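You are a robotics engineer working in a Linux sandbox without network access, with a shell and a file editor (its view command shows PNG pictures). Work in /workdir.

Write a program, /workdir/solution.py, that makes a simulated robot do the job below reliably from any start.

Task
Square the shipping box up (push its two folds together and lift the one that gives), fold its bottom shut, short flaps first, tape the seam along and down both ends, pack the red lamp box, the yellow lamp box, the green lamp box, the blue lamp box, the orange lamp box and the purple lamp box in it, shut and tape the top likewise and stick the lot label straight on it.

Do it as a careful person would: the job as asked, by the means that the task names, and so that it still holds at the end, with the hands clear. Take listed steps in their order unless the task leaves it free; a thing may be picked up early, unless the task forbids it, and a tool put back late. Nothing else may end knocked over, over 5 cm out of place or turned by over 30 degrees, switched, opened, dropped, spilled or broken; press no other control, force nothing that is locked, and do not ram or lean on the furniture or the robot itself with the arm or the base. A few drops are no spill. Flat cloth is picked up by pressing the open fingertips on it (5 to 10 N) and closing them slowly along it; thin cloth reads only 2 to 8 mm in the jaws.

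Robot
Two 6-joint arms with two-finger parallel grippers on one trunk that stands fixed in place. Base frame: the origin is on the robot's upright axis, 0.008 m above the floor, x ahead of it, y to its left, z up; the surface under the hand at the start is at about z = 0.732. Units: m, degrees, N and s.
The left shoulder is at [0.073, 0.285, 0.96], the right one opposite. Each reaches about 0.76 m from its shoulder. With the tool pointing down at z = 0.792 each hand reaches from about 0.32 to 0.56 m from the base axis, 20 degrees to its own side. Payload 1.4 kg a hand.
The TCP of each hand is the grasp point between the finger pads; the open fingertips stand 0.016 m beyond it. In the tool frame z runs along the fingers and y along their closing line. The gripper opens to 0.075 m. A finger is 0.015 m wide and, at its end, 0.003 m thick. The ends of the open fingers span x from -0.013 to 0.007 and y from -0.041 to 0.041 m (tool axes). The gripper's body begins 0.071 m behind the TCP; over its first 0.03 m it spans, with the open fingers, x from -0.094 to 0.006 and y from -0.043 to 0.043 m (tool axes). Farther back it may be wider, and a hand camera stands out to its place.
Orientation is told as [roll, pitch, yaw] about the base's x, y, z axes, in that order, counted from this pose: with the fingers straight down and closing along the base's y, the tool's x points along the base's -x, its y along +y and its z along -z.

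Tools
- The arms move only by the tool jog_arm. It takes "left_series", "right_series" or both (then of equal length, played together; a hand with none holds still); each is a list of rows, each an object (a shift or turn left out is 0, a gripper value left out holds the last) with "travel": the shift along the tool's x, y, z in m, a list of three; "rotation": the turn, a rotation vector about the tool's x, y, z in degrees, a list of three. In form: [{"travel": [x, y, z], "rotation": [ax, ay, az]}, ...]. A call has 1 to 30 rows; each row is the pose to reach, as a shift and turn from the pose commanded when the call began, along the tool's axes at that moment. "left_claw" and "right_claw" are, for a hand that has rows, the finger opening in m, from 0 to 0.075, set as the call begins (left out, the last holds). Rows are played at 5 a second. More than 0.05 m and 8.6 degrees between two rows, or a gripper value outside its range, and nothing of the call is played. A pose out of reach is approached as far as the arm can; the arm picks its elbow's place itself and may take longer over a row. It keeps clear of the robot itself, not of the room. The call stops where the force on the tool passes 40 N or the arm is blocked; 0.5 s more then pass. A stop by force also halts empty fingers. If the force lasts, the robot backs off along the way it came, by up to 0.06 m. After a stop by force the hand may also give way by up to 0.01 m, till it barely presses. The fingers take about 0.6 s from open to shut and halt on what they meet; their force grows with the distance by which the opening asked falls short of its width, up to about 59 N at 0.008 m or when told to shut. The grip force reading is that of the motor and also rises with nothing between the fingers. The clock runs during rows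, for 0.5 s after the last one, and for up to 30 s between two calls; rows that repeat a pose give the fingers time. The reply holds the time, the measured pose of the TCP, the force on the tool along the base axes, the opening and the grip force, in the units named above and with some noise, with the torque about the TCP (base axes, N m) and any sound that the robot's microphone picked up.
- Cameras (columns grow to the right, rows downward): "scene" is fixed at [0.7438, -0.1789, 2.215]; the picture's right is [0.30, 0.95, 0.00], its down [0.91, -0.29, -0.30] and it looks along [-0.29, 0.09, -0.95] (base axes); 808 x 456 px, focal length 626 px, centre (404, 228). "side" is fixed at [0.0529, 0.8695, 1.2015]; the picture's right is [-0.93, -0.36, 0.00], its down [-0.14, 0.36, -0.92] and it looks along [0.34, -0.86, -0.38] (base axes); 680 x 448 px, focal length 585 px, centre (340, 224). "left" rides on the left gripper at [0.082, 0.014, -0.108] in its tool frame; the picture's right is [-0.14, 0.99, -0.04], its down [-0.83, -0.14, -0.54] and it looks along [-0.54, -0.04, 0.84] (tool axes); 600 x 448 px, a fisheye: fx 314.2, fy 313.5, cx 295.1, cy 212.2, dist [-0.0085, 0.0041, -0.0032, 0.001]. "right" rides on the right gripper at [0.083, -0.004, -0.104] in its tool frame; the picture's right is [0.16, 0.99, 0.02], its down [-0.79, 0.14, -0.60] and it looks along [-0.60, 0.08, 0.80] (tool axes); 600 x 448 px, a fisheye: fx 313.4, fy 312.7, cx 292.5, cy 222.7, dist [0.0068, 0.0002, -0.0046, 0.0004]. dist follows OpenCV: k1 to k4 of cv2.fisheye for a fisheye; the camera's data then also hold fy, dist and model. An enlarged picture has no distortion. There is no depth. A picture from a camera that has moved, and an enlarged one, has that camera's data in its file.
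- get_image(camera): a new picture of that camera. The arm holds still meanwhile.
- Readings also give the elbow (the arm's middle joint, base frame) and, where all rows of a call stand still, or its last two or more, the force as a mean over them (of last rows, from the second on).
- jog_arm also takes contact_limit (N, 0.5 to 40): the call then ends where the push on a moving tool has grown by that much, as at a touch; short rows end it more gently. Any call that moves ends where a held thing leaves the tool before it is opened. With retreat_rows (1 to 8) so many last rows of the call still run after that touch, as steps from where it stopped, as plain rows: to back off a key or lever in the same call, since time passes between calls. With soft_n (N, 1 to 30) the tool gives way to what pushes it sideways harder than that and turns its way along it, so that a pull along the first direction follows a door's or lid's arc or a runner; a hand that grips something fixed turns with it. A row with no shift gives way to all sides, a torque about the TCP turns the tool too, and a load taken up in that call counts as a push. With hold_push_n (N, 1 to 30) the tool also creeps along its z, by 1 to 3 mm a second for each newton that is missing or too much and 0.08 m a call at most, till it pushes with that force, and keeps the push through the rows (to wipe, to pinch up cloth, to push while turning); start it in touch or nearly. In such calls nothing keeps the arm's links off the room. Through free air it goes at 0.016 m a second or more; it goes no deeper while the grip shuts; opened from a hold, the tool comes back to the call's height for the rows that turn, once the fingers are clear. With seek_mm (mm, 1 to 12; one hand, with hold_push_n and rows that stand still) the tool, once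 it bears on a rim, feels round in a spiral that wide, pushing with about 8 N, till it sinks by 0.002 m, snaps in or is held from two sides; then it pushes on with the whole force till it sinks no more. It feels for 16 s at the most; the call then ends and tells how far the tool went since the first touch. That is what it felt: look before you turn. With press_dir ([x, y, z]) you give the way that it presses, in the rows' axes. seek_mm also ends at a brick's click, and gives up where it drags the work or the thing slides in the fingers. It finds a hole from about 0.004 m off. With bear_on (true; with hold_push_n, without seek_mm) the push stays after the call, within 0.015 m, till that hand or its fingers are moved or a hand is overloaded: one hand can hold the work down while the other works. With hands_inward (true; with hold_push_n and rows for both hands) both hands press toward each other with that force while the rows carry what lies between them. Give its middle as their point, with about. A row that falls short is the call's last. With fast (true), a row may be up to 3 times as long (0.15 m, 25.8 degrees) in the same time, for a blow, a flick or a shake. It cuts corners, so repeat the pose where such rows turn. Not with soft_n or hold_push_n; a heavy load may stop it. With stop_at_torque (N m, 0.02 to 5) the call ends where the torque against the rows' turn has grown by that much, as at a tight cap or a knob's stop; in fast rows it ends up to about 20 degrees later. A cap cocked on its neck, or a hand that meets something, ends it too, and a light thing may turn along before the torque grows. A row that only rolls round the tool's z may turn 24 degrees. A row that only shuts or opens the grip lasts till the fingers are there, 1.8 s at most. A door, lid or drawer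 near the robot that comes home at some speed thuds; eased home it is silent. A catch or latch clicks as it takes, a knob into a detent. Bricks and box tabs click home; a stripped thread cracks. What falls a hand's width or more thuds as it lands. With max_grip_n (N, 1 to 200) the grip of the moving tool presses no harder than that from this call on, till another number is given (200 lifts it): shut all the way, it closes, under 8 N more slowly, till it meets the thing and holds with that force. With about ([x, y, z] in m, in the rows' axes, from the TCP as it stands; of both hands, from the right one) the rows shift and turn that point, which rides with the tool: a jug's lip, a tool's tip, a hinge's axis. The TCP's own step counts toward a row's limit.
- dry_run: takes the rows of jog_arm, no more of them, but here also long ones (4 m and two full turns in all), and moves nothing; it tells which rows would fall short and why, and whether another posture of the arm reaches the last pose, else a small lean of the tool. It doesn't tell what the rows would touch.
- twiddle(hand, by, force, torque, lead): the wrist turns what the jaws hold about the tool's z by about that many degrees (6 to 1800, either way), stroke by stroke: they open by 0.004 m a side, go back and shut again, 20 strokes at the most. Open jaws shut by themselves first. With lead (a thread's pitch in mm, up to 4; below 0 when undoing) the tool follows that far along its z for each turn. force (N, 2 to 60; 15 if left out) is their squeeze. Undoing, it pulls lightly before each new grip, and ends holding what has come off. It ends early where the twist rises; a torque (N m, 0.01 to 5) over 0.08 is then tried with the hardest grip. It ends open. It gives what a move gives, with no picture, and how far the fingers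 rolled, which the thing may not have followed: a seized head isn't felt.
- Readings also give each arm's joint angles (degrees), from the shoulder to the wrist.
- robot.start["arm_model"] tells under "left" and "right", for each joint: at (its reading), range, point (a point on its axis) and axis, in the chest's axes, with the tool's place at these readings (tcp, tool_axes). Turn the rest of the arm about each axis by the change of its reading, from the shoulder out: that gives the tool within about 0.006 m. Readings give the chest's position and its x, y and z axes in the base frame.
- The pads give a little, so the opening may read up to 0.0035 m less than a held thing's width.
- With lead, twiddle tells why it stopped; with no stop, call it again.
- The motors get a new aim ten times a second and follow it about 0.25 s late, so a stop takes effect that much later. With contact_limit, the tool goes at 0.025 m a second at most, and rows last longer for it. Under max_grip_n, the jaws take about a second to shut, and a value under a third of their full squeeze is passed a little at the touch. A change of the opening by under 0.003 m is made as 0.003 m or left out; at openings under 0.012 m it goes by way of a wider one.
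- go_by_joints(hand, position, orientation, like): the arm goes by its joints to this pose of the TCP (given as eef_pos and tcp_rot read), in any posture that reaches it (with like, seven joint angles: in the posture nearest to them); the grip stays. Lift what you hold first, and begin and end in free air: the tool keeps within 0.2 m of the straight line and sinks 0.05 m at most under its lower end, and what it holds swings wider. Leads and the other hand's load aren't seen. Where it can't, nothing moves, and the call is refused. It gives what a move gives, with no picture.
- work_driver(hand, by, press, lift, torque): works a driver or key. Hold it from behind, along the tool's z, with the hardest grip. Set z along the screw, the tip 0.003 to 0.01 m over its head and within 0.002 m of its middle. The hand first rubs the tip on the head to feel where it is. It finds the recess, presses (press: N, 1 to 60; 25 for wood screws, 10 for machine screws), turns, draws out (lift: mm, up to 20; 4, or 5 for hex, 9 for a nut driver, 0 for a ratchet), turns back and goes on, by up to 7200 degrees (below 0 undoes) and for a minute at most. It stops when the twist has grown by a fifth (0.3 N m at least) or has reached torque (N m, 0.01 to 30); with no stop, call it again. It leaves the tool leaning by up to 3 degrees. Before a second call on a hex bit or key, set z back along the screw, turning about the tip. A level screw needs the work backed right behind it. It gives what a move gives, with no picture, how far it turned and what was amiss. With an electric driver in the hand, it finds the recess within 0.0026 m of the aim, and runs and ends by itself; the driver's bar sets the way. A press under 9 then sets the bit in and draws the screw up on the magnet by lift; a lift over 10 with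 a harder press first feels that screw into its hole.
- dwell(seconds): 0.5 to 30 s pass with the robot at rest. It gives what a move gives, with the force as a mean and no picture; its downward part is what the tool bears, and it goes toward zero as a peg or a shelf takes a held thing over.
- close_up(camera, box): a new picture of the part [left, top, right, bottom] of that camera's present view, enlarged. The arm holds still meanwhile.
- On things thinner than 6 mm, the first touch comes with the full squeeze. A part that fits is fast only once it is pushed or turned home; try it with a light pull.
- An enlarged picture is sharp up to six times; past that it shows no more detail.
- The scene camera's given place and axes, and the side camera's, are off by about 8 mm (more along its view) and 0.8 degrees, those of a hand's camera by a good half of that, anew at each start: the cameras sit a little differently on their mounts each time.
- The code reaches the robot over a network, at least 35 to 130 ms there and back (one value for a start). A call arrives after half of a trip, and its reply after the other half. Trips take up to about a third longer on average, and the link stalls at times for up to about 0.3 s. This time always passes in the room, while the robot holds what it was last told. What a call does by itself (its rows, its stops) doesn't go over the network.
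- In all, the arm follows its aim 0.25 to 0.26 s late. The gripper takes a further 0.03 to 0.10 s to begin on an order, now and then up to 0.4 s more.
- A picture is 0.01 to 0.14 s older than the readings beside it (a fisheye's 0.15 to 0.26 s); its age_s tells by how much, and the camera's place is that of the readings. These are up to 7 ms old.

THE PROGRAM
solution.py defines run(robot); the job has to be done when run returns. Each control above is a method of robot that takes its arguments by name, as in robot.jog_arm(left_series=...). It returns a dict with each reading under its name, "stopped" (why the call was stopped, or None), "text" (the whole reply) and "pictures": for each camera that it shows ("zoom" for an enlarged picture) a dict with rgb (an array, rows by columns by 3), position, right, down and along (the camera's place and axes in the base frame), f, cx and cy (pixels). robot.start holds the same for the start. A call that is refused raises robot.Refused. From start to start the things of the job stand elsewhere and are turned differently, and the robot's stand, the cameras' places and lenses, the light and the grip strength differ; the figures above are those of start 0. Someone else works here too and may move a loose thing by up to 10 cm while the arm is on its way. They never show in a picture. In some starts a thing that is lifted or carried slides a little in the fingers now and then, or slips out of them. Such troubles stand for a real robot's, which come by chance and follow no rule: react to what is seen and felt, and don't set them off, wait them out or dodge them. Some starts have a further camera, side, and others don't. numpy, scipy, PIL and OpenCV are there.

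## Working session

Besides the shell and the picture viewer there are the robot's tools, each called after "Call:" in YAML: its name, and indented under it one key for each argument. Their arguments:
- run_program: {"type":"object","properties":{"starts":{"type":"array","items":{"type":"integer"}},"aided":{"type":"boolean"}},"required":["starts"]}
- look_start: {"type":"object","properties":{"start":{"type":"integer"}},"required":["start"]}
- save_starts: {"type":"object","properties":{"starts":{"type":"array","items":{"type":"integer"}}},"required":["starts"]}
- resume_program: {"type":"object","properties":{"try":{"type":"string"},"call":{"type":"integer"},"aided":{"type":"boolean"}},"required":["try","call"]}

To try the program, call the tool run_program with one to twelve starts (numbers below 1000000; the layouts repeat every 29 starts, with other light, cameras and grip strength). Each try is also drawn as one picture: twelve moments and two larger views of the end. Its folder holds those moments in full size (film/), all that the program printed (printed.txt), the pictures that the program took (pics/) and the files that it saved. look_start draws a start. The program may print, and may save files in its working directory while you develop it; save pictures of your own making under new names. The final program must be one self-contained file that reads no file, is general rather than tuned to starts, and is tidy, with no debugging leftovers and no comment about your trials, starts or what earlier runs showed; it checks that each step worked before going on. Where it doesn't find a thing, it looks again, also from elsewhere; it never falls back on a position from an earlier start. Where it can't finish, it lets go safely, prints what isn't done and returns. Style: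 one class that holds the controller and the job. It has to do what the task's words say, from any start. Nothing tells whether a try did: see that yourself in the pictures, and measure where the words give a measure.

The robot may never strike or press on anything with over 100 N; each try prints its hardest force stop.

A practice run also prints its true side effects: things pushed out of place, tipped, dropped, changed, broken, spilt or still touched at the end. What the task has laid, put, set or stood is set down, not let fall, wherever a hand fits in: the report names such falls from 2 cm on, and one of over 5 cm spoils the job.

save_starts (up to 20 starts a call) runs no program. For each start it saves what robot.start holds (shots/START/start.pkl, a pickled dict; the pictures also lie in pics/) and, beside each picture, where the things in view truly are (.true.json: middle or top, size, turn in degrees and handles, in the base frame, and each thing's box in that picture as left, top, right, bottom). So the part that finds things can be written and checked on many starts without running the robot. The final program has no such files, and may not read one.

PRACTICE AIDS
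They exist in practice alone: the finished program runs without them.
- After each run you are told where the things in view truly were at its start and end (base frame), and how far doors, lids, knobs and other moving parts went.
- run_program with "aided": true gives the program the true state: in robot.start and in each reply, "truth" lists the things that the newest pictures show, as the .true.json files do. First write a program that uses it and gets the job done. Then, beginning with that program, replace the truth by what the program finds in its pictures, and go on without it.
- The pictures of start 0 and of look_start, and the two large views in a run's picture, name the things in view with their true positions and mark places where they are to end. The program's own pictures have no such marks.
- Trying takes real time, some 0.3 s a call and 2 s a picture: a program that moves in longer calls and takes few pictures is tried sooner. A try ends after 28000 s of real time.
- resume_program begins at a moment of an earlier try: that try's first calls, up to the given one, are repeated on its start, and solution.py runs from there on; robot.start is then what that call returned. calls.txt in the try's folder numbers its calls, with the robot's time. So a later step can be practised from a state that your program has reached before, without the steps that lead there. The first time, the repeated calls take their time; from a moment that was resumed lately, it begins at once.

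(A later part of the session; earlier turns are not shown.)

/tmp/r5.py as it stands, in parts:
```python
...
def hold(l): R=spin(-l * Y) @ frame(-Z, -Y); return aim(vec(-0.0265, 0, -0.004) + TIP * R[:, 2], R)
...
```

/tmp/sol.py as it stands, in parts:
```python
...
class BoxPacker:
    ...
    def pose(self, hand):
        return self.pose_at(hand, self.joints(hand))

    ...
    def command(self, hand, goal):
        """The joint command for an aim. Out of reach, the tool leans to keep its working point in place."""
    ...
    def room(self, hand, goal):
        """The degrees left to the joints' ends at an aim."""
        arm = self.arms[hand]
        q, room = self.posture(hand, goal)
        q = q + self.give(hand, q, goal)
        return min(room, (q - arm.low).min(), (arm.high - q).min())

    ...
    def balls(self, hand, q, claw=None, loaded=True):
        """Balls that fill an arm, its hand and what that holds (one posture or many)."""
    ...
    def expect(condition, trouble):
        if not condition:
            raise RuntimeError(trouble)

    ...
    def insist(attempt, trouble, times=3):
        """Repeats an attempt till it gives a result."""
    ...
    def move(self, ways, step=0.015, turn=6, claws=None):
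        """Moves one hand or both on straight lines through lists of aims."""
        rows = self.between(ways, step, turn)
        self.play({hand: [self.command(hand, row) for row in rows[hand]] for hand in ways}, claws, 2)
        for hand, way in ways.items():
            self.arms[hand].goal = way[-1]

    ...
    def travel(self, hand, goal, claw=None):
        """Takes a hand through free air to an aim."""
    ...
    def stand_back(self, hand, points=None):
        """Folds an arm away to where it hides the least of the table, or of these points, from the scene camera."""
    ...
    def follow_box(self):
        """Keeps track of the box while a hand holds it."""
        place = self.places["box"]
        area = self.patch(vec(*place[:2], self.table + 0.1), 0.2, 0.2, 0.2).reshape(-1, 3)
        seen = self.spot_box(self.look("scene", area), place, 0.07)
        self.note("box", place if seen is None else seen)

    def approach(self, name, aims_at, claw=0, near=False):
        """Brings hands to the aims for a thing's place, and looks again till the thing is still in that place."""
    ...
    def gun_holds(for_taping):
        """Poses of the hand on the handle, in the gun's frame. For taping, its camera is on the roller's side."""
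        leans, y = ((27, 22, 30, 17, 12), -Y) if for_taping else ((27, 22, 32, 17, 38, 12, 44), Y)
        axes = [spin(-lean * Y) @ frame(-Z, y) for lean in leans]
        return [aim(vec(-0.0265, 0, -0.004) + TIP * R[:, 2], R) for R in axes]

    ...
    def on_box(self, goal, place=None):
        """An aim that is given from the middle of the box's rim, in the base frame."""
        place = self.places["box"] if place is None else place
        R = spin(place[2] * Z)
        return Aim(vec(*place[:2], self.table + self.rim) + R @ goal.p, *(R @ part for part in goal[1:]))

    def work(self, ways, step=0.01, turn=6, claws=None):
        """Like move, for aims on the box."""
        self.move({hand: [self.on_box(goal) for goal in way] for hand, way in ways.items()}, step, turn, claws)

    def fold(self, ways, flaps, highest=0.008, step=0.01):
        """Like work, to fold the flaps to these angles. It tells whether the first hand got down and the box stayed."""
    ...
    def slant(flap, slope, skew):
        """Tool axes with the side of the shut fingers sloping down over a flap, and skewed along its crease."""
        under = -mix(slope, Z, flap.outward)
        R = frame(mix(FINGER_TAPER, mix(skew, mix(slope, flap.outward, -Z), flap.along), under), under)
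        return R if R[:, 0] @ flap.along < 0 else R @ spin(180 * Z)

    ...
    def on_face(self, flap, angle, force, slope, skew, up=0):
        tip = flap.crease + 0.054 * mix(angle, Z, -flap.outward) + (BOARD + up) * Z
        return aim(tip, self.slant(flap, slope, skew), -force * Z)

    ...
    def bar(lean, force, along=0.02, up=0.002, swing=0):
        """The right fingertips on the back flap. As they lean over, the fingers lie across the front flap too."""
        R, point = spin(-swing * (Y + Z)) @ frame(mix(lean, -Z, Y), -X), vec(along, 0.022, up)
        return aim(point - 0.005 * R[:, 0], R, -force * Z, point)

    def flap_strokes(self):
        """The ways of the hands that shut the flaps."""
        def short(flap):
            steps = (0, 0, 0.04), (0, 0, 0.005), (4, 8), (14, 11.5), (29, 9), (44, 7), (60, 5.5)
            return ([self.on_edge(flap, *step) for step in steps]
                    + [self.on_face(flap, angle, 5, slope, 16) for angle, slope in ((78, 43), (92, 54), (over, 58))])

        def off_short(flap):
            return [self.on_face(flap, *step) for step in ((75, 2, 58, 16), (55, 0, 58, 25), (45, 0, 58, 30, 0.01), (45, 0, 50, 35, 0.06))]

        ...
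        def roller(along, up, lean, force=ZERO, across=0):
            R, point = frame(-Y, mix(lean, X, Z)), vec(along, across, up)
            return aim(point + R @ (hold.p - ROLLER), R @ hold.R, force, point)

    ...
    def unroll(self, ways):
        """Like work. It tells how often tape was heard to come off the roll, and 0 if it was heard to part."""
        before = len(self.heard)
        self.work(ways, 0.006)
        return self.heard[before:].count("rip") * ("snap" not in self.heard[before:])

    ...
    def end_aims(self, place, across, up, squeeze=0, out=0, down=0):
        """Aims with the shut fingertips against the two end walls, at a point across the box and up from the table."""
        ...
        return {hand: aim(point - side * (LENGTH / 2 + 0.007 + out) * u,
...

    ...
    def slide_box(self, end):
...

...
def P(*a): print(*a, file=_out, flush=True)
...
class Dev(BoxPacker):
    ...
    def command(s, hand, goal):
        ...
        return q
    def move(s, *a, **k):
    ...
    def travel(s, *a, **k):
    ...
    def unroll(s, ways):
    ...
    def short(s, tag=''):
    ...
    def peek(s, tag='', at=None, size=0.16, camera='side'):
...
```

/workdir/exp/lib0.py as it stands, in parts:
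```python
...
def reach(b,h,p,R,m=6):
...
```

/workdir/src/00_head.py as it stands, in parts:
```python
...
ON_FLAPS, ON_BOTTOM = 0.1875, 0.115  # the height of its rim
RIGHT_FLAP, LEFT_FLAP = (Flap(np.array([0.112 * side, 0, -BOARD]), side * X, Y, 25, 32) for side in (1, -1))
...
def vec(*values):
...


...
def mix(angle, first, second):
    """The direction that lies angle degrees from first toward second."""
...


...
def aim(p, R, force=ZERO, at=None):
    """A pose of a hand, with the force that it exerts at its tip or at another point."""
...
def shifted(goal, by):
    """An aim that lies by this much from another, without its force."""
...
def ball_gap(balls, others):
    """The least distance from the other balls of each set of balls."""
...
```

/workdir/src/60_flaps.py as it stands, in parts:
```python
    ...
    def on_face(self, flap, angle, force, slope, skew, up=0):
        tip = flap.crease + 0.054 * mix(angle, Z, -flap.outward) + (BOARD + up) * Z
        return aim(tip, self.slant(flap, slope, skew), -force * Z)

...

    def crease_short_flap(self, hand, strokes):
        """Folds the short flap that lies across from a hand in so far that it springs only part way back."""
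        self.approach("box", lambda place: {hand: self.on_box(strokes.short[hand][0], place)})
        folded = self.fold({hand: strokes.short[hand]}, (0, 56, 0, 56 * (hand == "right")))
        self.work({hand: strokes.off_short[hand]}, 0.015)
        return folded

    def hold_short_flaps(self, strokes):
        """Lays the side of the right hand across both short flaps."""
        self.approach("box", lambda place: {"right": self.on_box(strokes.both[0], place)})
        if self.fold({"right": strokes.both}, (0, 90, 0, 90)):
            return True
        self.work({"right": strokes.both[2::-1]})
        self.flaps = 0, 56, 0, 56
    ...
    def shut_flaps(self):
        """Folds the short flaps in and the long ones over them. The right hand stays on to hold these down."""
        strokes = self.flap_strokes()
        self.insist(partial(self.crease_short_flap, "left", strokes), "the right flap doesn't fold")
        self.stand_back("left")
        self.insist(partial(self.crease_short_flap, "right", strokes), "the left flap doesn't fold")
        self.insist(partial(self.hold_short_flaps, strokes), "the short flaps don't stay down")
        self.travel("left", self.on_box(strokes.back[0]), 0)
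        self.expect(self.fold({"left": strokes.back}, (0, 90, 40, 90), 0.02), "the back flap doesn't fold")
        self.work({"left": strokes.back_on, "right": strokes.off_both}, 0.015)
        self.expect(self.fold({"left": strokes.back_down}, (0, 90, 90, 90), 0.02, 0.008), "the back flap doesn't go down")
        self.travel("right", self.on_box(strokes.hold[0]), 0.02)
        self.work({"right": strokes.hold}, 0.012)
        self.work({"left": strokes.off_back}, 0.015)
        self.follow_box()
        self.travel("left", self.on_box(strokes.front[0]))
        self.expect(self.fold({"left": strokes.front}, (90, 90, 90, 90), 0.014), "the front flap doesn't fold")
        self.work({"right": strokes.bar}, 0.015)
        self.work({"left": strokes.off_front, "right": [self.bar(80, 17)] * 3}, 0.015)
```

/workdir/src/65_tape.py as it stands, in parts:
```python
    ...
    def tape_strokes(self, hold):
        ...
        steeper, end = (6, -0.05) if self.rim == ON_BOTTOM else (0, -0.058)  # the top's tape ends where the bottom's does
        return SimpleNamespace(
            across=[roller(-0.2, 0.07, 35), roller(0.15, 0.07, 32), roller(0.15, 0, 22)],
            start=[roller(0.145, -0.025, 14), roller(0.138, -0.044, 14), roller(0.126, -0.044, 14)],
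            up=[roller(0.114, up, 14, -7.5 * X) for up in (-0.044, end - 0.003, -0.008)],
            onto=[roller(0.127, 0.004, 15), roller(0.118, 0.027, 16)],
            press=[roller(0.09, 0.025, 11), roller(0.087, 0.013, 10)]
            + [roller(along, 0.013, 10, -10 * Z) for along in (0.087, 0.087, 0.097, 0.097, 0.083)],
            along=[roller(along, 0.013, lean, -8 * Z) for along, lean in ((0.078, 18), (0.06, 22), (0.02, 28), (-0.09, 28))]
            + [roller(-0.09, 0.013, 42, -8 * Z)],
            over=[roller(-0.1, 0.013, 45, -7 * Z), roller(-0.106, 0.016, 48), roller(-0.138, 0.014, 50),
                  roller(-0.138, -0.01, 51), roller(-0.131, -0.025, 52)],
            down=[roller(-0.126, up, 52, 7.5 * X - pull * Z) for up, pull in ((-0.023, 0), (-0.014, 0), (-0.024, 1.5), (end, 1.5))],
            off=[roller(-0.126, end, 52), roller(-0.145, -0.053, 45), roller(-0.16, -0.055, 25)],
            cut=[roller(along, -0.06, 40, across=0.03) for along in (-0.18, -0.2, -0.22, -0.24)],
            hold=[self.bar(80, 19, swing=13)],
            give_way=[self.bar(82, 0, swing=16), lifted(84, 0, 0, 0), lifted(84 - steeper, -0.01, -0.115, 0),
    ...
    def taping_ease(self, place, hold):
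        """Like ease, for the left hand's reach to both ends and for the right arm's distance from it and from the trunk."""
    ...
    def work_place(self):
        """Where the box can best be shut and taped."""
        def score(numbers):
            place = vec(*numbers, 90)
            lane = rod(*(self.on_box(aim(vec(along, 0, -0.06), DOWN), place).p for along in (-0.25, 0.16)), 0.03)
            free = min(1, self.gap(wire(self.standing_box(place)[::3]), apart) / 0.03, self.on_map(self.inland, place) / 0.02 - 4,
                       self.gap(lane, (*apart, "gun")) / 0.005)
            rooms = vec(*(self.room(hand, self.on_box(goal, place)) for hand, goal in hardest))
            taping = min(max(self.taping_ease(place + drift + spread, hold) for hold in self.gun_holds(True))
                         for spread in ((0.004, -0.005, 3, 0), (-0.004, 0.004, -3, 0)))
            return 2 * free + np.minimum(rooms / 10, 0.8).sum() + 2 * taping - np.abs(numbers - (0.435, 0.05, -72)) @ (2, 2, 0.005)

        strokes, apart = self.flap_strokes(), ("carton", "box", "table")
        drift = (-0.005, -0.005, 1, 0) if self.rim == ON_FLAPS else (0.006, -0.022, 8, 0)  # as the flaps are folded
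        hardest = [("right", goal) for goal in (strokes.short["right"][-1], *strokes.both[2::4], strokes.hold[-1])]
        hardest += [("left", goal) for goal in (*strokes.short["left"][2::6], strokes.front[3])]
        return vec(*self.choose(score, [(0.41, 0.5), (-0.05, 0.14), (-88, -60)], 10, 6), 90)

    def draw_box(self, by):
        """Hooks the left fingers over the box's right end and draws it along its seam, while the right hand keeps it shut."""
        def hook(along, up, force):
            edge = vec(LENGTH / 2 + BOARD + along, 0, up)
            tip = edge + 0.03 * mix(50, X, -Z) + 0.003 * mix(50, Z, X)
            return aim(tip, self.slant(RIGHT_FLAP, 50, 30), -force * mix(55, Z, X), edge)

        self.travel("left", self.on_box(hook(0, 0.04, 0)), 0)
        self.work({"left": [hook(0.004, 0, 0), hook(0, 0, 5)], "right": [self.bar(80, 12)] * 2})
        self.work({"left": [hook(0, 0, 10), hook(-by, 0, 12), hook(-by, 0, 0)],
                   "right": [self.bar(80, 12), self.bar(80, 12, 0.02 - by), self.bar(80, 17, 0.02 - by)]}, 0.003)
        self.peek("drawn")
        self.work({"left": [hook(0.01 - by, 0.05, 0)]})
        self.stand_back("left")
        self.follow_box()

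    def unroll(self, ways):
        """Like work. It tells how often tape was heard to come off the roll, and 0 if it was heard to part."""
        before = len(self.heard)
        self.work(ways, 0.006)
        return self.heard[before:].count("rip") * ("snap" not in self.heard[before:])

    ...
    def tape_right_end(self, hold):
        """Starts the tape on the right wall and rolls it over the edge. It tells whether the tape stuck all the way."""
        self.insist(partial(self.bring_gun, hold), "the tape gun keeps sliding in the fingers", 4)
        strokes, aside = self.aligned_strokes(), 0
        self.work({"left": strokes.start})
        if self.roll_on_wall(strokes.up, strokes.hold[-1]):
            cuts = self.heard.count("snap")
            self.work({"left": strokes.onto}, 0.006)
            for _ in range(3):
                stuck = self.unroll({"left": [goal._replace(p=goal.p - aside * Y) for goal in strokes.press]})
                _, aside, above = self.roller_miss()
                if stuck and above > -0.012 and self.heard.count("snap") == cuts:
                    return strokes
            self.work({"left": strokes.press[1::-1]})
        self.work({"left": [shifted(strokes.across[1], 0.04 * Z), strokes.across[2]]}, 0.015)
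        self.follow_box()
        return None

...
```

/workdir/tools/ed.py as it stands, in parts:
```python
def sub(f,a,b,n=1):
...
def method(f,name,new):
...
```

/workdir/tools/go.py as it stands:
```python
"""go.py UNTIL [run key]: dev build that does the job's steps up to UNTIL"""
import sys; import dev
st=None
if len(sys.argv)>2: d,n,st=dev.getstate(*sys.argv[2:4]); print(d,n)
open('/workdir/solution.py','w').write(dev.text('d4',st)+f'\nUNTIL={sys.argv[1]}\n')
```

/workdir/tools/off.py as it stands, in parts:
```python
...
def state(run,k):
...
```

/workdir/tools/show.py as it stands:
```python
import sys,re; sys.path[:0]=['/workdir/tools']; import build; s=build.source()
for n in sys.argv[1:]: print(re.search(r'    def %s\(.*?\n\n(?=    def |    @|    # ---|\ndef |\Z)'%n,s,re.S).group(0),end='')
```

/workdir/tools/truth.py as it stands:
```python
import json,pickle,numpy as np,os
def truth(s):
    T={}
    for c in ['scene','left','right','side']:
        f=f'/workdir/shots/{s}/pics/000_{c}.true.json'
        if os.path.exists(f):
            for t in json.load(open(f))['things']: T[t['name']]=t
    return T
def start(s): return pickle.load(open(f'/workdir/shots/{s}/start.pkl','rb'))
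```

```bash
cd /workdir; cat > /tmp/c46.py <<'E'
import sys,glob; sys.path.insert(0,'/workdir/tools')
from off import *
B=[state(run,'s5') for run in '122_start129 122_start139 123_start146 124_start178 124_start179 124_start180'.split()]
def cmd(b,hand,goal,claw):
    arm=b.arms[hand]; return b.balls(hand,b.command(hand,goal)-arm.offsets,claw,False)-(*arm.shift,0)
for slope in (50,60,70):
  for skew in (-15,0,15,30):
    for along,swing in ((.02,0),(-.03,0),(.02,13)):
      o=[]
      for b in B:
        edge=vec(.114,0,0); g=b.on_box(aim(edge+.025*mix(slope,X,-Z)+.003*mix(slope,Z,X),b.slant(RIGHT_FLAP,slope,skew),-10*mix(slope+5,Z,X),edge))
        g0=shifted(g,.03*Z); r=b.on_box(b.bar(80,12,along,swing=swing))
        o.append(f"{min(b.room('left',g),b.room('left',g0)):4.0f},{1000*ball_gap(cmd(b,'left',g,0),cmd(b,'right',r,.02)):3.0f}")
      print(slope,skew,along,swing,*o)
E
./py /tmp/c46.py
```

```text
50 -15 0.02 0  -20, 14  -43, 17  -34, 17  -58,  9  -34, 16  -38, 17
50 -15 -0.03 0  -20, 42  -43, 24  -34, 32  -58, 12  -34, 31  -38, 27
50 -15 0.02 13  -20, 30  -43, 11  -34, 18  -58, -1  -34, 16  -38, 14
50 0 0.02 0   18,-16  -24, 10  -15,  3  -37,  8  -16,  2  -17, 15
50 0 -0.03 0   18, 27  -24, 33  -15, 39  -37, 21  -16, 39  -17, 38
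50 0 0.02 13   18, 24  -24, 23  -15, 29  -37, 14  -16, 27  -17, 28
50 15 0.02 0   35,-22    5, -1   22, -7  -19, -3   21, -6   22, -1
50 15 -0.03 0   35, 10    5, 25   22, 18  -19, 17   21, 16   22, 21
50 15 0.02 13   35, -4    5, 12   22,  5  -19,  7   21,  3   22,  5
50 30 0.02 0   36,-24   24, -8   34,-12   13,-11   33, -8   37,-11
50 30 -0.03 0   36,-10   24, 10   34,  1   13,  5   33, -3   37,  9
50 30 0.02 13   36,-12   24,  2   34, -5   13, -8   33, -3   37, -4
60 -15 0.02 0  -37,  9  -58, 16  -50, 12  -73, 13  -50, 10  -53, 21
60 -15 -0.03 0  -37, 41  -58, 32  -50, 40  -73, 20  -50, 39  -53, 36
60 -15 0.02 13  -37, 38  -58, 20  -50, 27  -73,  8  -50, 25  -53, 23
60 0 0.02 0  -22, -9  -42,  7  -33,  0  -54,  7  -34, -1  -35, 14
60 0 -0.03 0  -22, 38  -42, 38  -33, 43  -54, 26  -34, 41  -35, 41
60 0 0.02 13  -22, 33  -42, 28  -33, 28  -54, 13  -34, 27  -35, 27
60 15 0.02 0    1,-10  -28,  6  -20,  3  -37, -7  -20,  4  -19, 16
60 15 -0.03 0    1, 30  -28, 30  -20, 31  -37, 15  -20, 30  -19, 31
60 15 0.02 13    1, 17  -28, 18  -20, 21  -37,  4  -20, 17  -19, 21
60 30 0.02 0   18,-13  -18,  4    2, -3  -24, -8   -2,  2   10, -3
60 30 -0.03 0   18,  8  -18, 20    2, 14  -24,  8   -2, 12   10, 14
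60 30 0.02 13   18, -7  -18, 13    2,  5  -24,  1   -2,  2   10, 11
70 -15 0.02 0  -53,  6  -75, 13  -65,  9  -92,  9  -65,  7  -68, 18
70 -15 -0.03 0  -53, 43  -75, 40  -65, 48  -92, 28  -65, 45  -68, 44
70 -15 0.02 13  -53, 39  -75, 28  -65, 35  -92, 16  -65, 33  -68, 32
70 0 0.02 0  -40,-11  -59,  4  -51, -2  -70,  4  -51, -3  -52, 12
70 0 -0.03 0  -40, 38  -59, 39  -51, 43  -70, 24  -51, 40  -52, 39
70 0 0.02 13  -40, 33  -59, 26  -51, 28  -70, 15  -51, 25  -52, 26
70 15 0.02 0  -29, -7  -47,  2  -38, -1  -55,-10  -39,  1  -37, 11
70 15 -0.03 0  -29, 36  -47, 29  -38, 31  -55, 17  -39, 30  -37, 29
70 15 0.02 13  -29, 24  -47, 18  -38, 20  -55,  3  -39, 18  -37, 21
70 30 0.02 0  -22, -4  -37, -2  -29, -2  -42,-14  -29,  4  -25,  7
70 30 -0.03 0  -22, 26  -37, 21  -29, 23  -42,  9  -29, 21  -25, 24
70 30 0.02 13  -22, 11  -37, 12  -29, 12  -42,  4  -29,  8  -25, 16
```

```bash
cd /workdir; cat tools/ed.py; cat > /tmp/e.py <<'E'
import sys; sys.path.insert(0,'/workdir/tools')
from ed import *
import re
s=open('/workdir/src/65_tape.py').read()
a=s.index('    def draw_box'); b=s.index('    def unroll')
s=s[:a]+'''    def nudge_box(self):
        """The right hand pushes the box back to the left, as far as the folding has shifted it out of the tape gun's reach."""
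        def ease(by):
            shifts = (vec(*(by + spread) * mix(place[2], X, Y), 0) for spread in (-0.004, 0.004))
            return min(0.3, *(max(self.taping_ease(place - shift, hold) for hold in self.gun_holds(True)) for shift in shifts))

        for _ in range(3):
            place = self.places["box"]
            by = max((0, 0.012, 0.02, 0.03, 0.04), key=lambda by: ease(by) - 20 * by)
            P("   nudge", by, round(ease(0), 2), round(ease(by), 2))
            if not by:
                return
            steps = (0, 0.03), (0, 0.008), (0, 0), (3, 0), (6, 0), (9, 0), (9, -by), (9, -by), (5, -by), (0, -by), (0, 0.03 - by)
            first, *way = (self.end_aims(place, 0, 0.09, *step)["right"] for step in steps)
            self.travel("right", first, 0)
            self.move({"right": way}, 0.006)
            self.follow_box()
            self.short("nudged")

'''+s[b:]
s=s.replace("drift = (-0.005, -0.005, 1, 0) if self.rim == ON_FLAPS else (0.006, -0.022, 8, 0)","drift = (-0.002, -0.01, 3, 0) if self.rim == ON_FLAPS else (0.001, -0.018, 9, 0)")
open('/workdir/src/65_tape.py','w').write(s)
sub('60','''"the back flap doesn't go down")
''','''"the back flap doesn't go down")
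        self.nudge_box()
''')
E
./py /tmp/e.py; cat > dev/d62.py <<'E'
def main(s):
    strokes=s.flap_strokes(); s.flaps=(0,90,90,90); s.follow_box(); s.short('0'); s.nudge_box(); self=s; s.peek('n')
    self.travel("right", self.on_box(strokes.hold[0]), 0.02)
    self.work({"right": strokes.hold}, 0.012)
    self.work({"left": strokes.off_back}, 0.015)
    self.follow_box()
    self.travel("left", self.on_box(strokes.front[0]))
    self.expect(self.fold({"left": strokes.front}, (90, 90, 90, 90), 0.014), "the front flap doesn't fold")
E
cd tools; ../py dev.py d62 124_start179 154
```

```text
def sub(f,a,b,n=1):
    f='/workdir/'+f if '/' in f else __import__('glob').glob(f'/workdir/src/{f}*')[0]; s=open(f).read()
    assert s.count(a)>=1 and (n==0 or s.count(a)==n),(f,a,s.count(a)); open(f,'w').write(s.replace(a,b))
def method(f,name,new):
    import re
    f=__import__('glob').glob(f'/workdir/src/{f}*')[0]; s=open(f).read()
    m=re.search(r'(    @staticmethod\n)?    def %s\(.*?\n\n(?=    def |    @|    # ---|\Z)'%name,s,re.S); assert m,name
    open(f,'w').write(s[:m.start()]+(new.strip('\n')+'\n\n' if new else '')+s[m.end():])
/workdir/runs/124_start179 154
```

Call:
resume_program:
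  try: "124_start179"
  call: 154
  aided: true

```text
start 179: the program ran to its end; ended at 361 s after 12 calls; force stops 0; side effects: small carton back bottom is still touched; small carton front bottom is still touched; picture: runs/128_start179/film.png
truly, at the start (base frame, m): shipping box middle [0.518, -0.016, 0.752], turned -78.0 degrees; red lamp box middle [0.575, -0.354, 0.792], turned 81.0 degrees; shipping box inside top [0.47, -0.026, 0.828], turned -78.0 degrees; yellow lamp box middle [0.492, -0.336, 0.792], turned -145.0 degrees; green lamp box middle [0.386, -0.485, 0.792], turned -48.0 degrees; blue lamp box middle [0.397, -0.329, 0.792], turned -104.0 degrees; orange lamp box middle [0.488, -0.498, 0.792], turned -113.0 degrees; purple lamp box middle [0.401, -0.566, 0.792], turned -125.0 degrees; lot label middle [0.497, 0.397, 0.825], turned -123.0 degrees; shipping box left bottom flap middle [0.423, 0.0, 0.758], turned to 0.0 degrees (shut 90.0, open 0.0); shipping box front bottom flap middle [0.426, -0.035, 0.752], turned to 0.0 degrees (shut 90.0, open 0.0); shipping box left wall middle [0.511, 0.019, 0.758], turned to 2.0 degrees (shut 90.0, open 0.0); shipping box back bottom flap middle [0.457, -0.182, 0.761], turned to 0.0 degrees (shut 90.0, open 0.0); shipping box right bottom flap middle [0.468, -0.215, 0.754], turned to -0.0 degrees (shut 90.0, open 0.0); shipping box back wall middle [0.549, -0.162, 0.761], turned to 178.0 degrees (shut 90.0, open 0.0); shipping box left top flap middle [0.599, 0.037, 0.758], turned to 0.0 degrees (shut 90.0, open 0.0)
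truly, at the end (base frame, m): shipping box middle [0.374, 0.026, 0.881], turned -69.0 degrees; red lamp box middle [0.575, -0.354, 0.792], turned 81.0 degrees; shipping box inside top [0.446, 0.053, 0.931], turned -69.0 degrees; yellow lamp box middle [0.492, -0.336, 0.792], turned -145.0 degrees; green lamp box middle [0.386, -0.485, 0.792], turned -48.0 degrees; blue lamp box middle [0.397, -0.329, 0.792], turned -104.0 degrees; orange lamp box middle [0.488, -0.498, 0.792], turned -113.0 degrees; purple lamp box middle [0.401, -0.566, 0.792], turned -125.0 degrees; lot label middle [0.497, 0.397, 0.825], turned -123.0 degrees; shipping box back bottom flap middle [0.484, 0.061, 0.937], turned to 90.3 degrees (shut 90.0, open 0.0); shipping box left bottom flap middle [0.42, 0.119, 0.933], turned to 90.0 degrees (shut 90.0, open 0.0); shipping box right bottom flap middle [0.474, -0.018, 0.933], turned to 90.0 degrees (shut 90.0, open 0.0); shipping box front bottom flap middle [0.41, 0.04, 0.937], turned to 90.3 degrees (shut 90.0, open 0.0); shipping box left wall middle [0.408, 0.155, 0.881], turned to 87.4 degrees (shut 90.0, open 0.0); shipping box back wall middle [0.52, 0.074, 0.881], turned to 92.6 degrees (shut 90.0, open 0.0); shipping box right wall middle [0.487, -0.054, 0.881], turned to 87.4 degrees (shut 90.0, open 0.0)
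truly, parts that move: shipping box left bottom flap turns from 90 (shut) to 0 (open) degrees: 0 at the start, 0 to 112.1 on the way, 90 at the end; shipping box front bottom flap turns from 90 (shut) to 0 (open) degrees: 0 at the start, -2.6 to 90.3 on the way, 90.3 at the end; shipping box left wall turns from 90 (shut) to 0 (open) degrees: 2 at the start, 2 to 135 on the way, 87.4 at the end; shipping box back bottom flap turns from 90 (shut) to 0 (open) degrees: 0 at the start, -6 to 90.3 on the way, 90.3 at the end; shipping box right bottom flap turns from 90 (shut) to 0 (open) degrees: -0 at the start, -0 to 107 on the way, 90 at the end; shipping box back wall turns from 90 (shut) to 0 (open) degrees: 178 at the start, 45 to 178 on the way, 92.6 at the end; shipping box left top flap turns from 90 (shut) to 0 (open) degrees: 0 at the start, 0 to 0.1 on the way, 0.1 at the end; shipping box front top flap turns from 90 (shut) to 0 (open) degrees: 0 at the start, 0 to 1.9 on the way, 1.5 at the end
```

```bash
cd /workdir; cat runs/128*/out.txt | cut -c1-170
```

```text
   box [  0.455   0.038 -63.387  87.317  -1.081  90.     89.719  89.897] 1.04
  [155] 0 T: [0.384, 0.005, 0.881] -63.0 90 in [0.453, 0.04, 0.931] th [88.0, 92.0] bb=90 fb=-1 lb=89 lt=0 rb=89
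   nudge 0.02 -18.98 0.17
[156] reach (travel) -41.1 right [  8.  55.  14. 100.  45.  20.]
   box [  0.45    0.051 -69.462  87.332  -0.928  90.     89.82   89.905] 1.02
  [158] nudged T: [0.375, 0.027, 0.881] -69.0 90 in [0.447, 0.054, 0.931] th [87.4, 87.4] bb=90 lb=89 rb=89 rt=0
   nudge 0 0.3 0.3
  [159] n T: [0.375, 0.027, 0.881] -69.0 90 in [0.447, 0.054, 0.931] th [87.4, 92.6] bb=90 fb=-1 lb=89 lt=0 rb=89
[160] reach (travel) -79.0 right [ 10.  46.  14. 106.  46.  24.]
   box [  0.449   0.051 -69.43   87.347  -0.783  90.     89.977  89.514] 0.99
[164] reach (travel) -13.5 left [ 13.  20.  41. 100.  27.  -7.]
   box [  0.449   0.051 -69.617  87.577  89.977  90.     89.974  89.92 ] 1.0
   miss left [ -4. -16.   1.]
  [166] (90, 90, 90, 90) T: [0.374, 0.026, 0.881] -69.0 90 in [0.446, 0.053, 0.931] th [87.4, 92.6] bb=90 fb=90 lb=90 rb=90

== [166] t=360.7 end
```

```bash
cd /workdir; cat > /tmp/e.py <<'E'
import sys; sys.path.insert(0,'/workdir/tools')
from ed import *
method('60','crease_short_flap','''
    def crease_short_flap(self, hand, strokes):
        """Folds the short flap that lies across from a hand in so far that it springs only part way back."""
        way, flaps = strokes.short[hand], (0, 56, 0, 56 * (hand == "right"))
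        self.approach("box", lambda place: {hand: self.on_box(way[0], place)})
        folded = self.fold({hand: way}, flaps)
        for extra in (3, 6, 9, 12):  # if it rubs on a wall
            if self.pose(hand).p[2] > self.arms[hand].goal.p[2] + 0.008:
                harder = way[-1]._replace(force=way[-1].force - extra * Z)
                folded = self.fold({hand: [harder, harder, harder, way[-1]]}, flaps)
        self.work({hand: strokes.off_short[hand]}, 0.015)
        return folded
''')
sub('65','''            along=[roller(along, 0.013, lean''','''            onward=[roller(along, 0.013, 10, -10 * Z) for along in (0.072, 0.06)],
            along=[roller(along, 0.013, lean''')
sub('65','''                stuck = self.unroll({"left": [goal._replace(p=goal.p - aside * Y) for goal in strokes.press]})
''','''                stuck = any(self.unroll({"left": [goal._replace(p=goal.p - aside * Y) for goal in way]})
                            for way in (strokes.press, strokes.onward[:1], strokes.onward[1:]))
''')
E
./py /tmp/e.py; for r in runs/12[0234]_*; do echo ${r#runs/} $(grep 'gun ease\|taping ease' $r/out.txt | awk '{printf "%s %.2f %s| ", $1, $3, substr($4,1,5)}'); done; sed -n '/ s15$/,$p' runs/124_start177/out.txt | cut -c1-150 | head -40
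```

```text
120_start0
120_start10
120_start12 taping 0.70 -0.92| taping 0.31 -0.86|
120_start14 taping 0.92 -0.95| taping 0.48 -0.86|
120_start17
120_start20 taping 0.28 -0.97| taping 0.68 -0.86|
120_start22 taping 0.71 -0.92| taping 0.71 -0.86|
120_start23
120_start26 taping 0.54 -0.92| taping 0.29 -0.86|
120_start3 taping 0.81 -0.89| taping 0.76 -0.86|
120_start4 taping -0.12 -0.97| taping 0.72 -0.86|
120_start8 taping 0.87 -0.95| taping 0.65 -0.89|
122_start116 taping -0.01 -0.97| taping 0.01 -0.97| taping 0.89 -0.86|
122_start121 taping 0.06 -0.95| taping 0.67 -0.86|
122_start122 taping 0.20 -0.95| taping 0.33 -0.86|
122_start123 taping 0.95 -0.95| taping 0.64 -0.86|
122_start126 taping 0.60 -0.92| taping 0.48 -0.86|
122_start127 taping 0.24 -0.95| taping 0.48 -0.86|
122_start129 taping -19.20 -0.97| taping 0.11 -0.86|
122_start131 taping 0.11 -0.95| taping 0.15 -0.95| taping 0.37 -0.89|
122_start133 taping 0.58 -0.95| taping 0.30 -0.89|
122_start134 taping 0.70 -0.92| taping 0.70 -0.92| taping 0.47 -0.86| taping 0.47 -0.86| taping 0.47 -0.86|
122_start139 taping -21.09 -0.97| taping 0.63 -0.86|
122_start144 taping -0.16 -0.97| taping 0.05 -0.86|
123_start116 taping 0.84 -0.89| taping 0.85 -0.86|
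123_start126 taping 0.45 -0.89|
123_start134 taping 0.78 -0.95| taping 0.45 -0.86|
123_start146 taping -17.03 -0.97| taping 0.38 -0.86|
123_start147 taping 0.88 -0.95| taping 0.60 -0.86|
123_start154 taping 0.38 -0.97| taping 0.55 -0.86|
123_start161 taping 0.56 -0.95| taping 0.65 -0.86|
123_start164 taping 0.57 -0.97| taping 0.81 -0.86|
123_start166 taping 0.56 -0.89| taping 0.52 -0.86|
123_start169
123_start170 taping 0.27 -0.92| taping 0.26 -0.86|
123_start172 taping 1.00 -0.92| taping 0.93 -0.86|
124_start126 taping 0.71 -0.92| gun -11.08 | taping 0.87 -0.86| gun -0.64 | taping 0.88 -0.86| gun -1.01 |
124_start169 taping 0.51 -0.97| gun 1.00 | taping 0.34 -0.86| gun 0.94 |
124_start173 taping 0.59 -0.95| gun -8.61 | taping 0.05 -0.89| gun 0.47 |
124_start174 taping 0.95 -0.92| gun 1.00 | taping 0.73 -0.86| gun 1.00 |
124_start175 taping 0.06 -0.95| gun 1.00 | taping 0.56 -0.86| gun 1.00 |
124_start176 taping 0.90 -0.95| gun 0.99 | taping 0.72 -0.86| gun 1.00 |
124_start177 taping 0.68 -0.89| gun 1.00 |
124_start178 taping -15.30 -0.97| gun 1.00 | taping 0.60 -0.86| gun 1.00 |
124_start179 taping -16.99 -0.97| gun 1.00 |
124_start180 taping -0.51 -0.97| gun -1.92 | taping 0.75 -0.86| gun 1.00 |
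124_start181 taping 0.87 -0.97| gun 1.00 | taping -0.03 -0.86| gun 1.00 |
124_start182 taping 1.00 -0.95| gun 1.00 | taping 0.68 -0.86| gun 0.87 |
== [440] t=861.0 s15
   done: slide the box back cpu 17
   box [  0.448   0.093 -74.096  92.892   3.11    0.331   1.903   4.851] 1.05
   box [  0.448   0.092 -73.934  92.69    1.657  56.      1.42    4.117] 1.02
   miss left [22.  2. 23.]
  [444] (0, 56, 0, 0) T: [0.523, 0.115, 0.79] -74.0 90 in [0.449, 0.093, 0.741] th [87.4, 92.6] bb=90 bt=0 fb=90 ft=0 rt=61
   AGAIN: the right flap doesn't fold
   box [  0.442   0.103 -75.336  93.115   2.089  56.      2.205   3.53 ] 0.98
   box [  0.436   0.133 -78.27   92.956   1.105  56.      2.039   3.043] 0.83
   miss left [12. -4. 11.]
  [449] (0, 56, 0, 0) T: [0.512, 0.151, 0.79] -78.0 90 in [0.437, 0.135, 0.741] th [87.4, 92.6] bb=90 bt=0 fb=90 ft=0 rt=60
   AGAIN: the right flap doesn't fold
   box [  0.431   0.167 -79.238  93.018   1.285  56.      1.512   1.665] 0.98
   box [  0.432   0.167 -79.463  93.16    1.643  56.      2.273   1.472] 1.0
   box [  0.432   0.201 -82.786  93.147   1.326  56.      1.843   1.715] 1.0
   miss left [11. -4.  9.]
  [456] (0, 56, 0, 0) T: [0.509, 0.215, 0.79] -82.0 90 in [0.433, 0.205, 0.741] th [87.4, 92.5] bb=90 bt=0 fb=90 ft=0 rt=58
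   AGAIN: the right flap doesn't fold
ABORT Traceback (most recent call last):
  File "solution.py", line 2195, in run
    try: main(s)
         ~~~~^^^
  File "solution.py", line 2212, in main
    t=time.process_time(); s.see_through(step); s.done=i+1; s.mark(f's{i+1}'); P('   done:',what,'cpu',round(time.process_time()-t))
                           ~~~~~~~~~~~~~^^^^^^
  File "solution.py", line 2089, in see_through
    return step()
  File "solution.py", line 1584, in shut_flaps
    self.insist(partial(self.crease_short_flap, "left", strokes), "the right flap doesn't fold")
    ~~~~~~~~~~~^^^^^^^^^^^^^^^^^^^^^^^^^^^^^^^^^^^^^^^^^^^^^^^^^^^^^^^^^^^^^^^^^^^^^^^^^^^^^^^^^
  File "solution.py", line 399, in insist
    raise RuntimeError(trouble)
RuntimeError: the right flap doesn't fold


== [457] t=898.3 end
```

```bash
cd /workdir; cat > /tmp/e.py <<'E'
import sys; sys.path.insert(0,'/workdir/tools')
from ed import *
sub('60','''        strokes = self.flap_strokes()
        self.insist(partial(self.crease_short_flap, "left", strokes), "the right flap doesn't fold")
        self.stand_back("left")
        self.insist(partial(self.crease_short_flap, "right", strokes), "the left flap doesn't fold")
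        self.insist(partial(self.hold_short_flaps, strokes), "the short flaps don't stay down")
''','''        def in_place(attempt, *hand):
            if np.linalg.norm((self.places["box"] - place)[:3] * (1, 1, 0.002)) > 0.027:
                self.slide_box(place)
            return attempt(*hand, strokes)

        strokes, place = self.flap_strokes(), self.places["box"]
        self.insist(partial(in_place, self.crease_short_flap, "left"), "the right flap doesn't fold")
        self.stand_back("left")
        self.insist(partial(in_place, self.crease_short_flap, "right"), "the left flap doesn't fold")
        self.insist(partial(in_place, self.hold_short_flaps), "the short flaps don't stay down")
''')
E
./py /tmp/e.py; cd tools; ../py show.py approach locate follow_box note standing_box stand_up packing_place bring_box_to_lamps; ../py go.py 19 124_start177 s15
```

```text
    def approach(self, name, aims_at, claw=0, near=False):
        """Brings hands to the aims for a thing's place, and looks again till the thing is still in that place."""
        for attempt in range(5):
            before = self.places[name]
            goals = aims_at(before)
            for hand, goal in goals.items():
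                self.travel(hand, goal, claw)
            place = self.locate(name, hand, near=near)
            new = aims_at(place)
            if all(alike(goals[hand], new[hand]) for hand in goals) or attempt and np.linalg.norm((place - before)[:2]) < 0.015:
                for hand in goals:
                    if not alike(self.pose(hand), new[hand]):
                        self.travel(hand, new[hand], claw)
                return place
        raise RuntimeError(f"the {title(name)} doesn't stay in its place")

    def locate(self, name, hand, guess=None, reach=0.13, near=False):
        """Finds a thing that lies within reach of where it was last seen, or of a guess."""
        spot, size = {"carton": (self.spot_carton, 0.2), "box": (self.spot_box, 0.12), "gun": (self.spot_gun, 0.08),
                      "label": (self.spot_label, 0.04)}.get(name, (partial(self.spot_lamp, name), 0.02))
        guess = self.places[name] if guess is None else guess
        area = self.patch(vec(*guess[:2], self.table + 0.05), reach + size, reach + size, (reach + size) / 2)
        for view in self.looks(hand, area.reshape(-1, 3), near):
            place = spot(view, guess, reach)
            if place is not None:
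                return self.note(name, place)
        raise RuntimeError(f"the {title(name)} isn't to be seen")

    def follow_box(self):
        """Keeps track of the box while a hand holds it."""
        place = self.places["box"]
        area = self.patch(vec(*place[:2], self.table + 0.1), 0.2, 0.2, 0.2).reshape(-1, 3)
        seen = self.spot_box(self.look("scene", area), place, 0.07)
        self.note("box", place if seen is None else seen)

    def note(self, name, place):
        """Keeps a thing's place in mind, also as an obstacle."""
        self.places[name] = place
        if name == "carton":
            self.obstacles[name] = self.lying_carton(*place)
        elif name == "box":
            self.obstacles[name] = self.standing_box(place)
        elif name == "gun":
            self.obstacles[name] = self.gun_blocks(*self.lying_gun(place))
        elif name == "label":
            self.obstacles[name] = [self.label_block(place)]
            if place[3] < ON_BOTTOM - 0.02:
                self.obstacles["feeder"] = [self.feeder_block(place)]
        else:
            self.obstacles[name] = [self.lamp_block(place)]
        return place

    def standing_box(self, place, flaps=None):
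        """The squared carton, which stands on its open flaps or on its shut bottom."""
        centre = vec(*place[:2], self.table + self.rim - HEIGHT / 2)
        return self.carton(centre, spin(place[2] * Z), place[3], self.flaps if flaps is None else flaps, [90 * (self.rim == ON_BOTTOM)] * 4)

    def stand_up(self):
        """Takes the lying carton by a bottom flap and stands it on its top flaps."""
        place, target = self.places["carton"], self.work_place()
        pitch, skew = self.choose(lambda angles: self.lift_ease(place, *angles), [(5, 25), (12, 22)])
        crease, yaw = self.upper_crease(place), place[2]
        pinch = self.lift_aim(crease, yaw, pitch, skew)
        self.travel("left", shifted(pinch, -0.075 * mix(yaw, Y, -X)), 0.05)
        self.move({"left": [pinch]})
        self.grip("left", 0)
        a = mix(target[2], Y, -X)
        edge = vec(*target[:2], self.table + 0.011) - 0.06 * a
        arc = [self.lift_aim(edge + 0.241 * mix(angle + 39.5, -a, Z), target[2], 66, skew) for angle in (63, 72, 82, 92)]
        self.move({"left": [self.lift_aim(crease + 0.11 * Z, yaw, 50, skew), shifted(arc[0], 0.02 * Z)]}, 0.012)
        self.peek("carried")
        self.move({"left": arc[:1]}, 0.004)
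        self.peek("set")
        self.grip("left", 0.035)
        self.move({"left": arc[1:]}, 0.008)
        self.move({"left": [shifted(arc[-1], 0.07 * Z - 0.01 * a)]})
        del self.obstacles["carton"]
        self.note("box", target)
        self.stand_back("left")
        P(target)
        self.locate("box", "left")

    def packing_place(self):
        """Where the right hand reaches all the slots, with room round the lamp boxes."""
        def score(numbers):
            place = vec(*numbers, 90)
            way = [np.c_[walls[:, :3] @ spin(yaw * Z).T + (x, y, 0), walls[:, 3]]
                   for x, y, yaw, _ in np.linspace(self.places["box"], place, 7)[1:]]
            free = min(1, self.gap(way[-1], ("box", "table")) / 0.07, self.on_map(self.inland, place) / 0.02 - 4.5,
                       self.gap(np.vstack(way), ("box", "table", "spot")) / 0.003 - 4)
            room = min(self.room("right", self.on_box(goal, place)) for goal in aims)
            sliding = self.ease_of_both([self.end_aims(place, 0.015, 0.09, out=out) for out in (0, 0.035)], ["box"])
            return 2 * free + min(1, room / 8) + sliding - np.abs(place - self.places["box"]) @ (1, 1, 0.002, 0)

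        hold, walls = self.lamp_holds(LAMP_HEIGHT, [0])[0], wire(self.standing_box(vec(0, 0, 0, 90))[::3])
        aims = [goal for slot in SLOTS for goal in self.way_in(slot, hold, LAMP_HEIGHT)[:3]]
        return vec(*self.choose(score, [(0.37, 0.5), (-0.14, 0.08), (-75, -42)], 10, 8), 90)

    def bring_box_to_lamps(self):
        """Slides the box to where it can be packed. Lamp boxes that stand too close to there are first set aside."""
        for spare in (3, 2, 1, 0):
            self.things_moved()
            place = self.packing_place()
            gap, name = min((block_gap(wire(self.standing_box(place)), self.obstacles[name][0]), name) for name in HUES)
            if gap > 0.03 or not spare:
                break
            self.set_aside(name)
        self.slide_box(place)

/workdir/runs/124_start177 440
```

Call:
resume_program:
  try: "124_start177"
  call: 440
  aided: true

```text
start 177: the program ran to its end; ended at 946 s after 52 calls; force stops 0; side effects: none; picture: runs/129_start177/film.png
truly, at the start (base frame, m): shipping box middle [0.472, 0.069, 0.735], turned -88.0 degrees; red lamp box middle [0.316, -0.224, 0.777], turned 42.0 degrees; shipping box inside top [0.423, 0.068, 0.811], turned -88.0 degrees; yellow lamp box middle [0.383, -0.257, 0.777], turned -160.0 degrees; green lamp box middle [0.384, -0.418, 0.777], turned -133.0 degrees; blue lamp box middle [0.371, -0.509, 0.777], turned 38.0 degrees; orange lamp box middle [0.493, -0.281, 0.777], turned 177.0 degrees; purple lamp box middle [0.378, -0.332, 0.777], turned -2.0 degrees; lot label middle [0.499, 0.501, 0.808], turned -67.0 degrees; shipping box back bottom flap middle [0.383, -0.083, 0.744], turned to 0.0 degrees (shut 90.0, open 0.0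); shipping box front bottom flap middle [0.379, 0.066, 0.735], turned to 0.0 degrees (shut 90.0, open 0.0); shipping box left bottom flap middle [0.382, 0.102, 0.741], turned to 0.0 degrees (shut 90.0, open 0.0); shipping box back wall middle [0.477, -0.081, 0.744], turned to 178.0 degrees (shut 90.0, open 0.0); shipping box left wall middle [0.471, 0.104, 0.741], turned to 2.0 degrees (shut 90.0, open 0.0); shipping box back top flap middle [0.57, -0.078, 0.744], turned to 0.0 degrees (shut 90.0, open 0.0); shipping box front top flap middle [0.566, 0.072, 0.735], turned to 0.0 degrees (shut 90.0, open 0.0)
truly, at the end (base frame, m): shipping box middle [0.503, 0.217, 0.79], turned -78.0 degrees; red lamp box middle [0.459, 0.276, 0.784], turned 11.0 degrees; shipping box inside top [0.428, 0.202, 0.741], turned -78.0 degrees; yellow lamp box middle [0.486, 0.142, 0.784], turned -168.0 degrees; green lamp box middle [0.472, 0.21, 0.78], turned -78.0 degrees; blue lamp box middle [0.396, 0.263, 0.784], turned -78.0 degrees; orange lamp box middle [0.422, 0.131, 0.784], turned 12.0 degrees; purple lamp box middle [0.406, 0.196, 0.78], turned 12.0 degrees; lot label middle [0.499, 0.501, 0.808], turned -67.0 degrees; shipping box right top flap middle [0.443, 0.121, 0.861], turned to 60.9 degrees (shut 90.0, open 0.0); shipping box back top flap middle [0.355, 0.18, 0.884], turned to 0.9 degrees (shut 90.0, open 0.0); shipping box front top flap middle [0.503, 0.217, 0.884], turned to -0.3 degrees (shut 90.0, open 0.0); shipping box right wall middle [0.451, 0.089, 0.79], turned to 87.5 degrees (shut 90.0, open 0.0); shipping box back wall middle [0.354, 0.18, 0.79], turned to 92.5 degrees (shut 90.0, open 0.0); shipping box right bottom flap middle [0.442, 0.126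, 0.738], turned to 89.7 degrees (shut 90.0, open 0.0); shipping box left top flap middle [0.406, 0.308, 0.88], turned to 0.5 degrees (shut 90.0, open 0.0)
truly, parts that move: shipping box back bottom flap turns from 90 (shut) to 0 (open) degrees: 0 at the start, 0 to 90.3 on the way, 90 at the end; shipping box front bottom flap turns from 90 (shut) to 0 (open) degrees: 0 at the start, 0 to 90.3 on the way, 90 at the end; shipping box left bottom flap turns from 90 (shut) to 0 (open) degrees: 0 at the start, 0 to 90 on the way, 89.7 at the end; shipping box back wall turns from 90 (shut) to 0 (open) degrees: 178 at the start, 92.5 to 178 on the way, 92.5 at the end; shipping box left wall turns from 90 (shut) to 0 (open) degrees: 2 at the start, 2 to 87.5 on the way, 87.5 at the end; shipping box back top flap turns from 90 (shut) to 0 (open) degrees: 0 at the start, 0 to 2.3 on the way, 0.9 at the end; shipping box front top flap turns from 90 (shut) to 0 (open) degrees: 0 at the start, -1.4 to 2.3 on the way, -0.3 at the end; shipping box right bottom flap turns from 90 (shut) to 0 (open) degrees: 90 at the start, 89.7 to 90 on the way, 89.7 at the end
```

```bash
cd /workdir; cat runs/129*/out.txt | grep -v '^   box\|^ *File\|^ *~\|^    ' | cut -c1-150 | head -36; ls runs/129*/pics | head -20
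```

```text
   miss left [22.  1. 22.]
  [444] (0, 56, 0, 0) T: [0.523, 0.115, 0.79] -74.0 90 in None th [87.4, 92.6] bb=90 bt=0 fb=90 ft=0 rb=89 rt=61
   miss left [20.  2. 18.]
  [446] (0, 56, 0, 0) T: [0.523, 0.115, 0.79] -74.0 90 in None th [87.4, 92.6] bb=90 bt=0 fb=90 ft=0 rb=89 rt=68
   miss left [19.  2. 13.]
  [448] (0, 56, 0, 0) T: [0.523, 0.115, 0.79] -74.0 90 in None th [87.4, 92.6] bb=90 bt=0 fb=90 ft=0 rb=89 rt=77
   miss left [19.  2. 12.]
  [450] (0, 56, 0, 0) T: [0.523, 0.115, 0.79] -74.0 90 in None th [87.4, 92.6] bb=90 bt=0 fb=90 ft=0 rb=89 rt=78
   miss left [18.  2. 10.]
  [452] (0, 56, 0, 0) T: [0.523, 0.115, 0.79] -74.0 90 in None th [87.4, 92.6] bb=90 bt=0 fb=90 ft=0 rb=89 rt=81
   AGAIN: the right flap doesn't fold
   miss left [12. -1.  9.]
  [457] (0, 56, 0, 0) T: [0.513, 0.151, 0.79] -78.0 90 in [0.438, 0.135, 0.741] th [87.5, 92.5] bb=90 bt=0 ft=0 rb=89 rt=64
   miss left [23.  1.  9.]
  [459] (0, 56, 0, 0) T: [0.512, 0.175, 0.79] -78.0 90 in [0.437, 0.159, 0.741] th [87.5, 92.5] bb=90 bt=0 ft=0 rb=89 rt=64
   miss left [26.  1.  8.]
  [461] (0, 56, 0, 0) T: [0.511, 0.192, 0.79] -78.0 90 in [0.436, 0.176, 0.741] th [87.5, 92.5] bb=90 bt=0 ft=0 rb=89 rt=64
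   miss left [25.  3.  9.]
  [463] (0, 56, 0, 0) T: [0.511, 0.21, 0.79] -77.0 90 in [0.437, 0.193, 0.741] th [87.5, 92.5] bb=90 bt=0 ft=0 rb=89 rt=64
   miss left [27.  1.  9.]
  [465] (0, 56, 0, 0) T: [0.514, 0.223, 0.79] -79.0 90 in [0.438, 0.209, 0.741] th [87.5, 92.5] bb=90 bt=0 ft=0 rb=89 rt=64
   AGAIN: the right flap doesn't fold
   apart 0.2291306493714413
   miss left [13. -1. 10.]
  [483] (0, 56, 0, 0) T: [0.515, 0.145, 0.79] -77.0 90 in None th [87.5, 92.5] bb=90 bt=0 fb=90 ft=0 rb=89 rt=65
   miss left [24.  0. 10.]
  [485] (0, 56, 0, 0) T: [0.514, 0.164, 0.79] -77.0 90 in [0.439, 0.146, 0.741] th [87.5, 92.5] bb=90 bt=0 ft=0 rb=89 rt=65
   miss left [25.  0. 10.]
  [487] (0, 56, 0, 0) T: [0.511, 0.179, 0.79] -77.0 90 in [0.436, 0.161, 0.741] th [87.5, 92.5] bb=90 bt=0 ft=0 rb=89 rt=65
   miss left [29.  1. 11.]
  [489] (0, 56, 0, 0) T: [0.51, 0.19, 0.79] -77.0 90 in [0.435, 0.173, 0.741] th [87.5, 92.5] bb=90 bt=0 ft=0 rb=89 rt=65
   miss left [33. -0. 11.]
  [491] (0, 56, 0, 0) T: [0.509, 0.195, 0.79] -77.0 90 in [0.435, 0.177, 0.741] th [87.5, 92.5] bb=90 bt=0 ft=0 rb=89 rt=66
   AGAIN: the right flap doesn't fold
ABORT Traceback (most recent call last):
RuntimeError: the right flap doesn't fold
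489_zoom.json
489_zoom.png
491_zoom.json
491_zoom.png
493_zoom.json
493_zoom.png
495_zoom.json
495_zoom.png
497_zoom.json
497_zoom.png
499_zoom.json
499_zoom.png
501_zoom.json
501_zoom.png
504_zoom.json
504_zoom.png
506_zoom.json
506_zoom.png
508_zoom.json
508_zoom.png
```

```bash
cd /workdir; cat > /tmp/e.py <<'E'
import sys; sys.path.insert(0,'/workdir/tools')
from ed import *
method('60','crease_short_flap','''
    def crease_short_flap(self, hand, strokes):
        """Folds the short flap that lies across from a hand in so far that it springs only part way back."""
        way, flaps = strokes.short[hand], (0, 56, 0, 56 * (hand == "right"))
        self.approach("box", lambda place: {hand: self.on_box(way[0], place)})
        folded = self.fold({hand: way}, flaps)
        for force in (8, 11, 14):  # if it rubs on a wall
            if self.pose(hand).p[2] > self.arms[hand].goal.p[2] + 0.008:
                steps = (70, 1), (56, 0), (60, 5), (68, force), (85, force), (93, force)
                harder = [self.on_face(RIGHT_FLAP if hand == "left" else LEFT_FLAP, *step, 58, 16) for step in steps]
                folded = self.fold({hand: harder + way[-1:]}, flaps, 0.008 if force < 14 else 0.02)
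        self.work({hand: strokes.off_short[hand]}, 0.015)
        return folded
''')
sub('60','''self.slant(flap, slope, skew), -force * Z)''','''self.slant(flap, slope, skew), -force * mix(max(0, 80 - angle), Z, flap.outward))''')
E
./py /tmp/e.py; cd tools; ../py go.py 19 124_start177 s15
```

```text
/workdir/runs/124_start177 440
```

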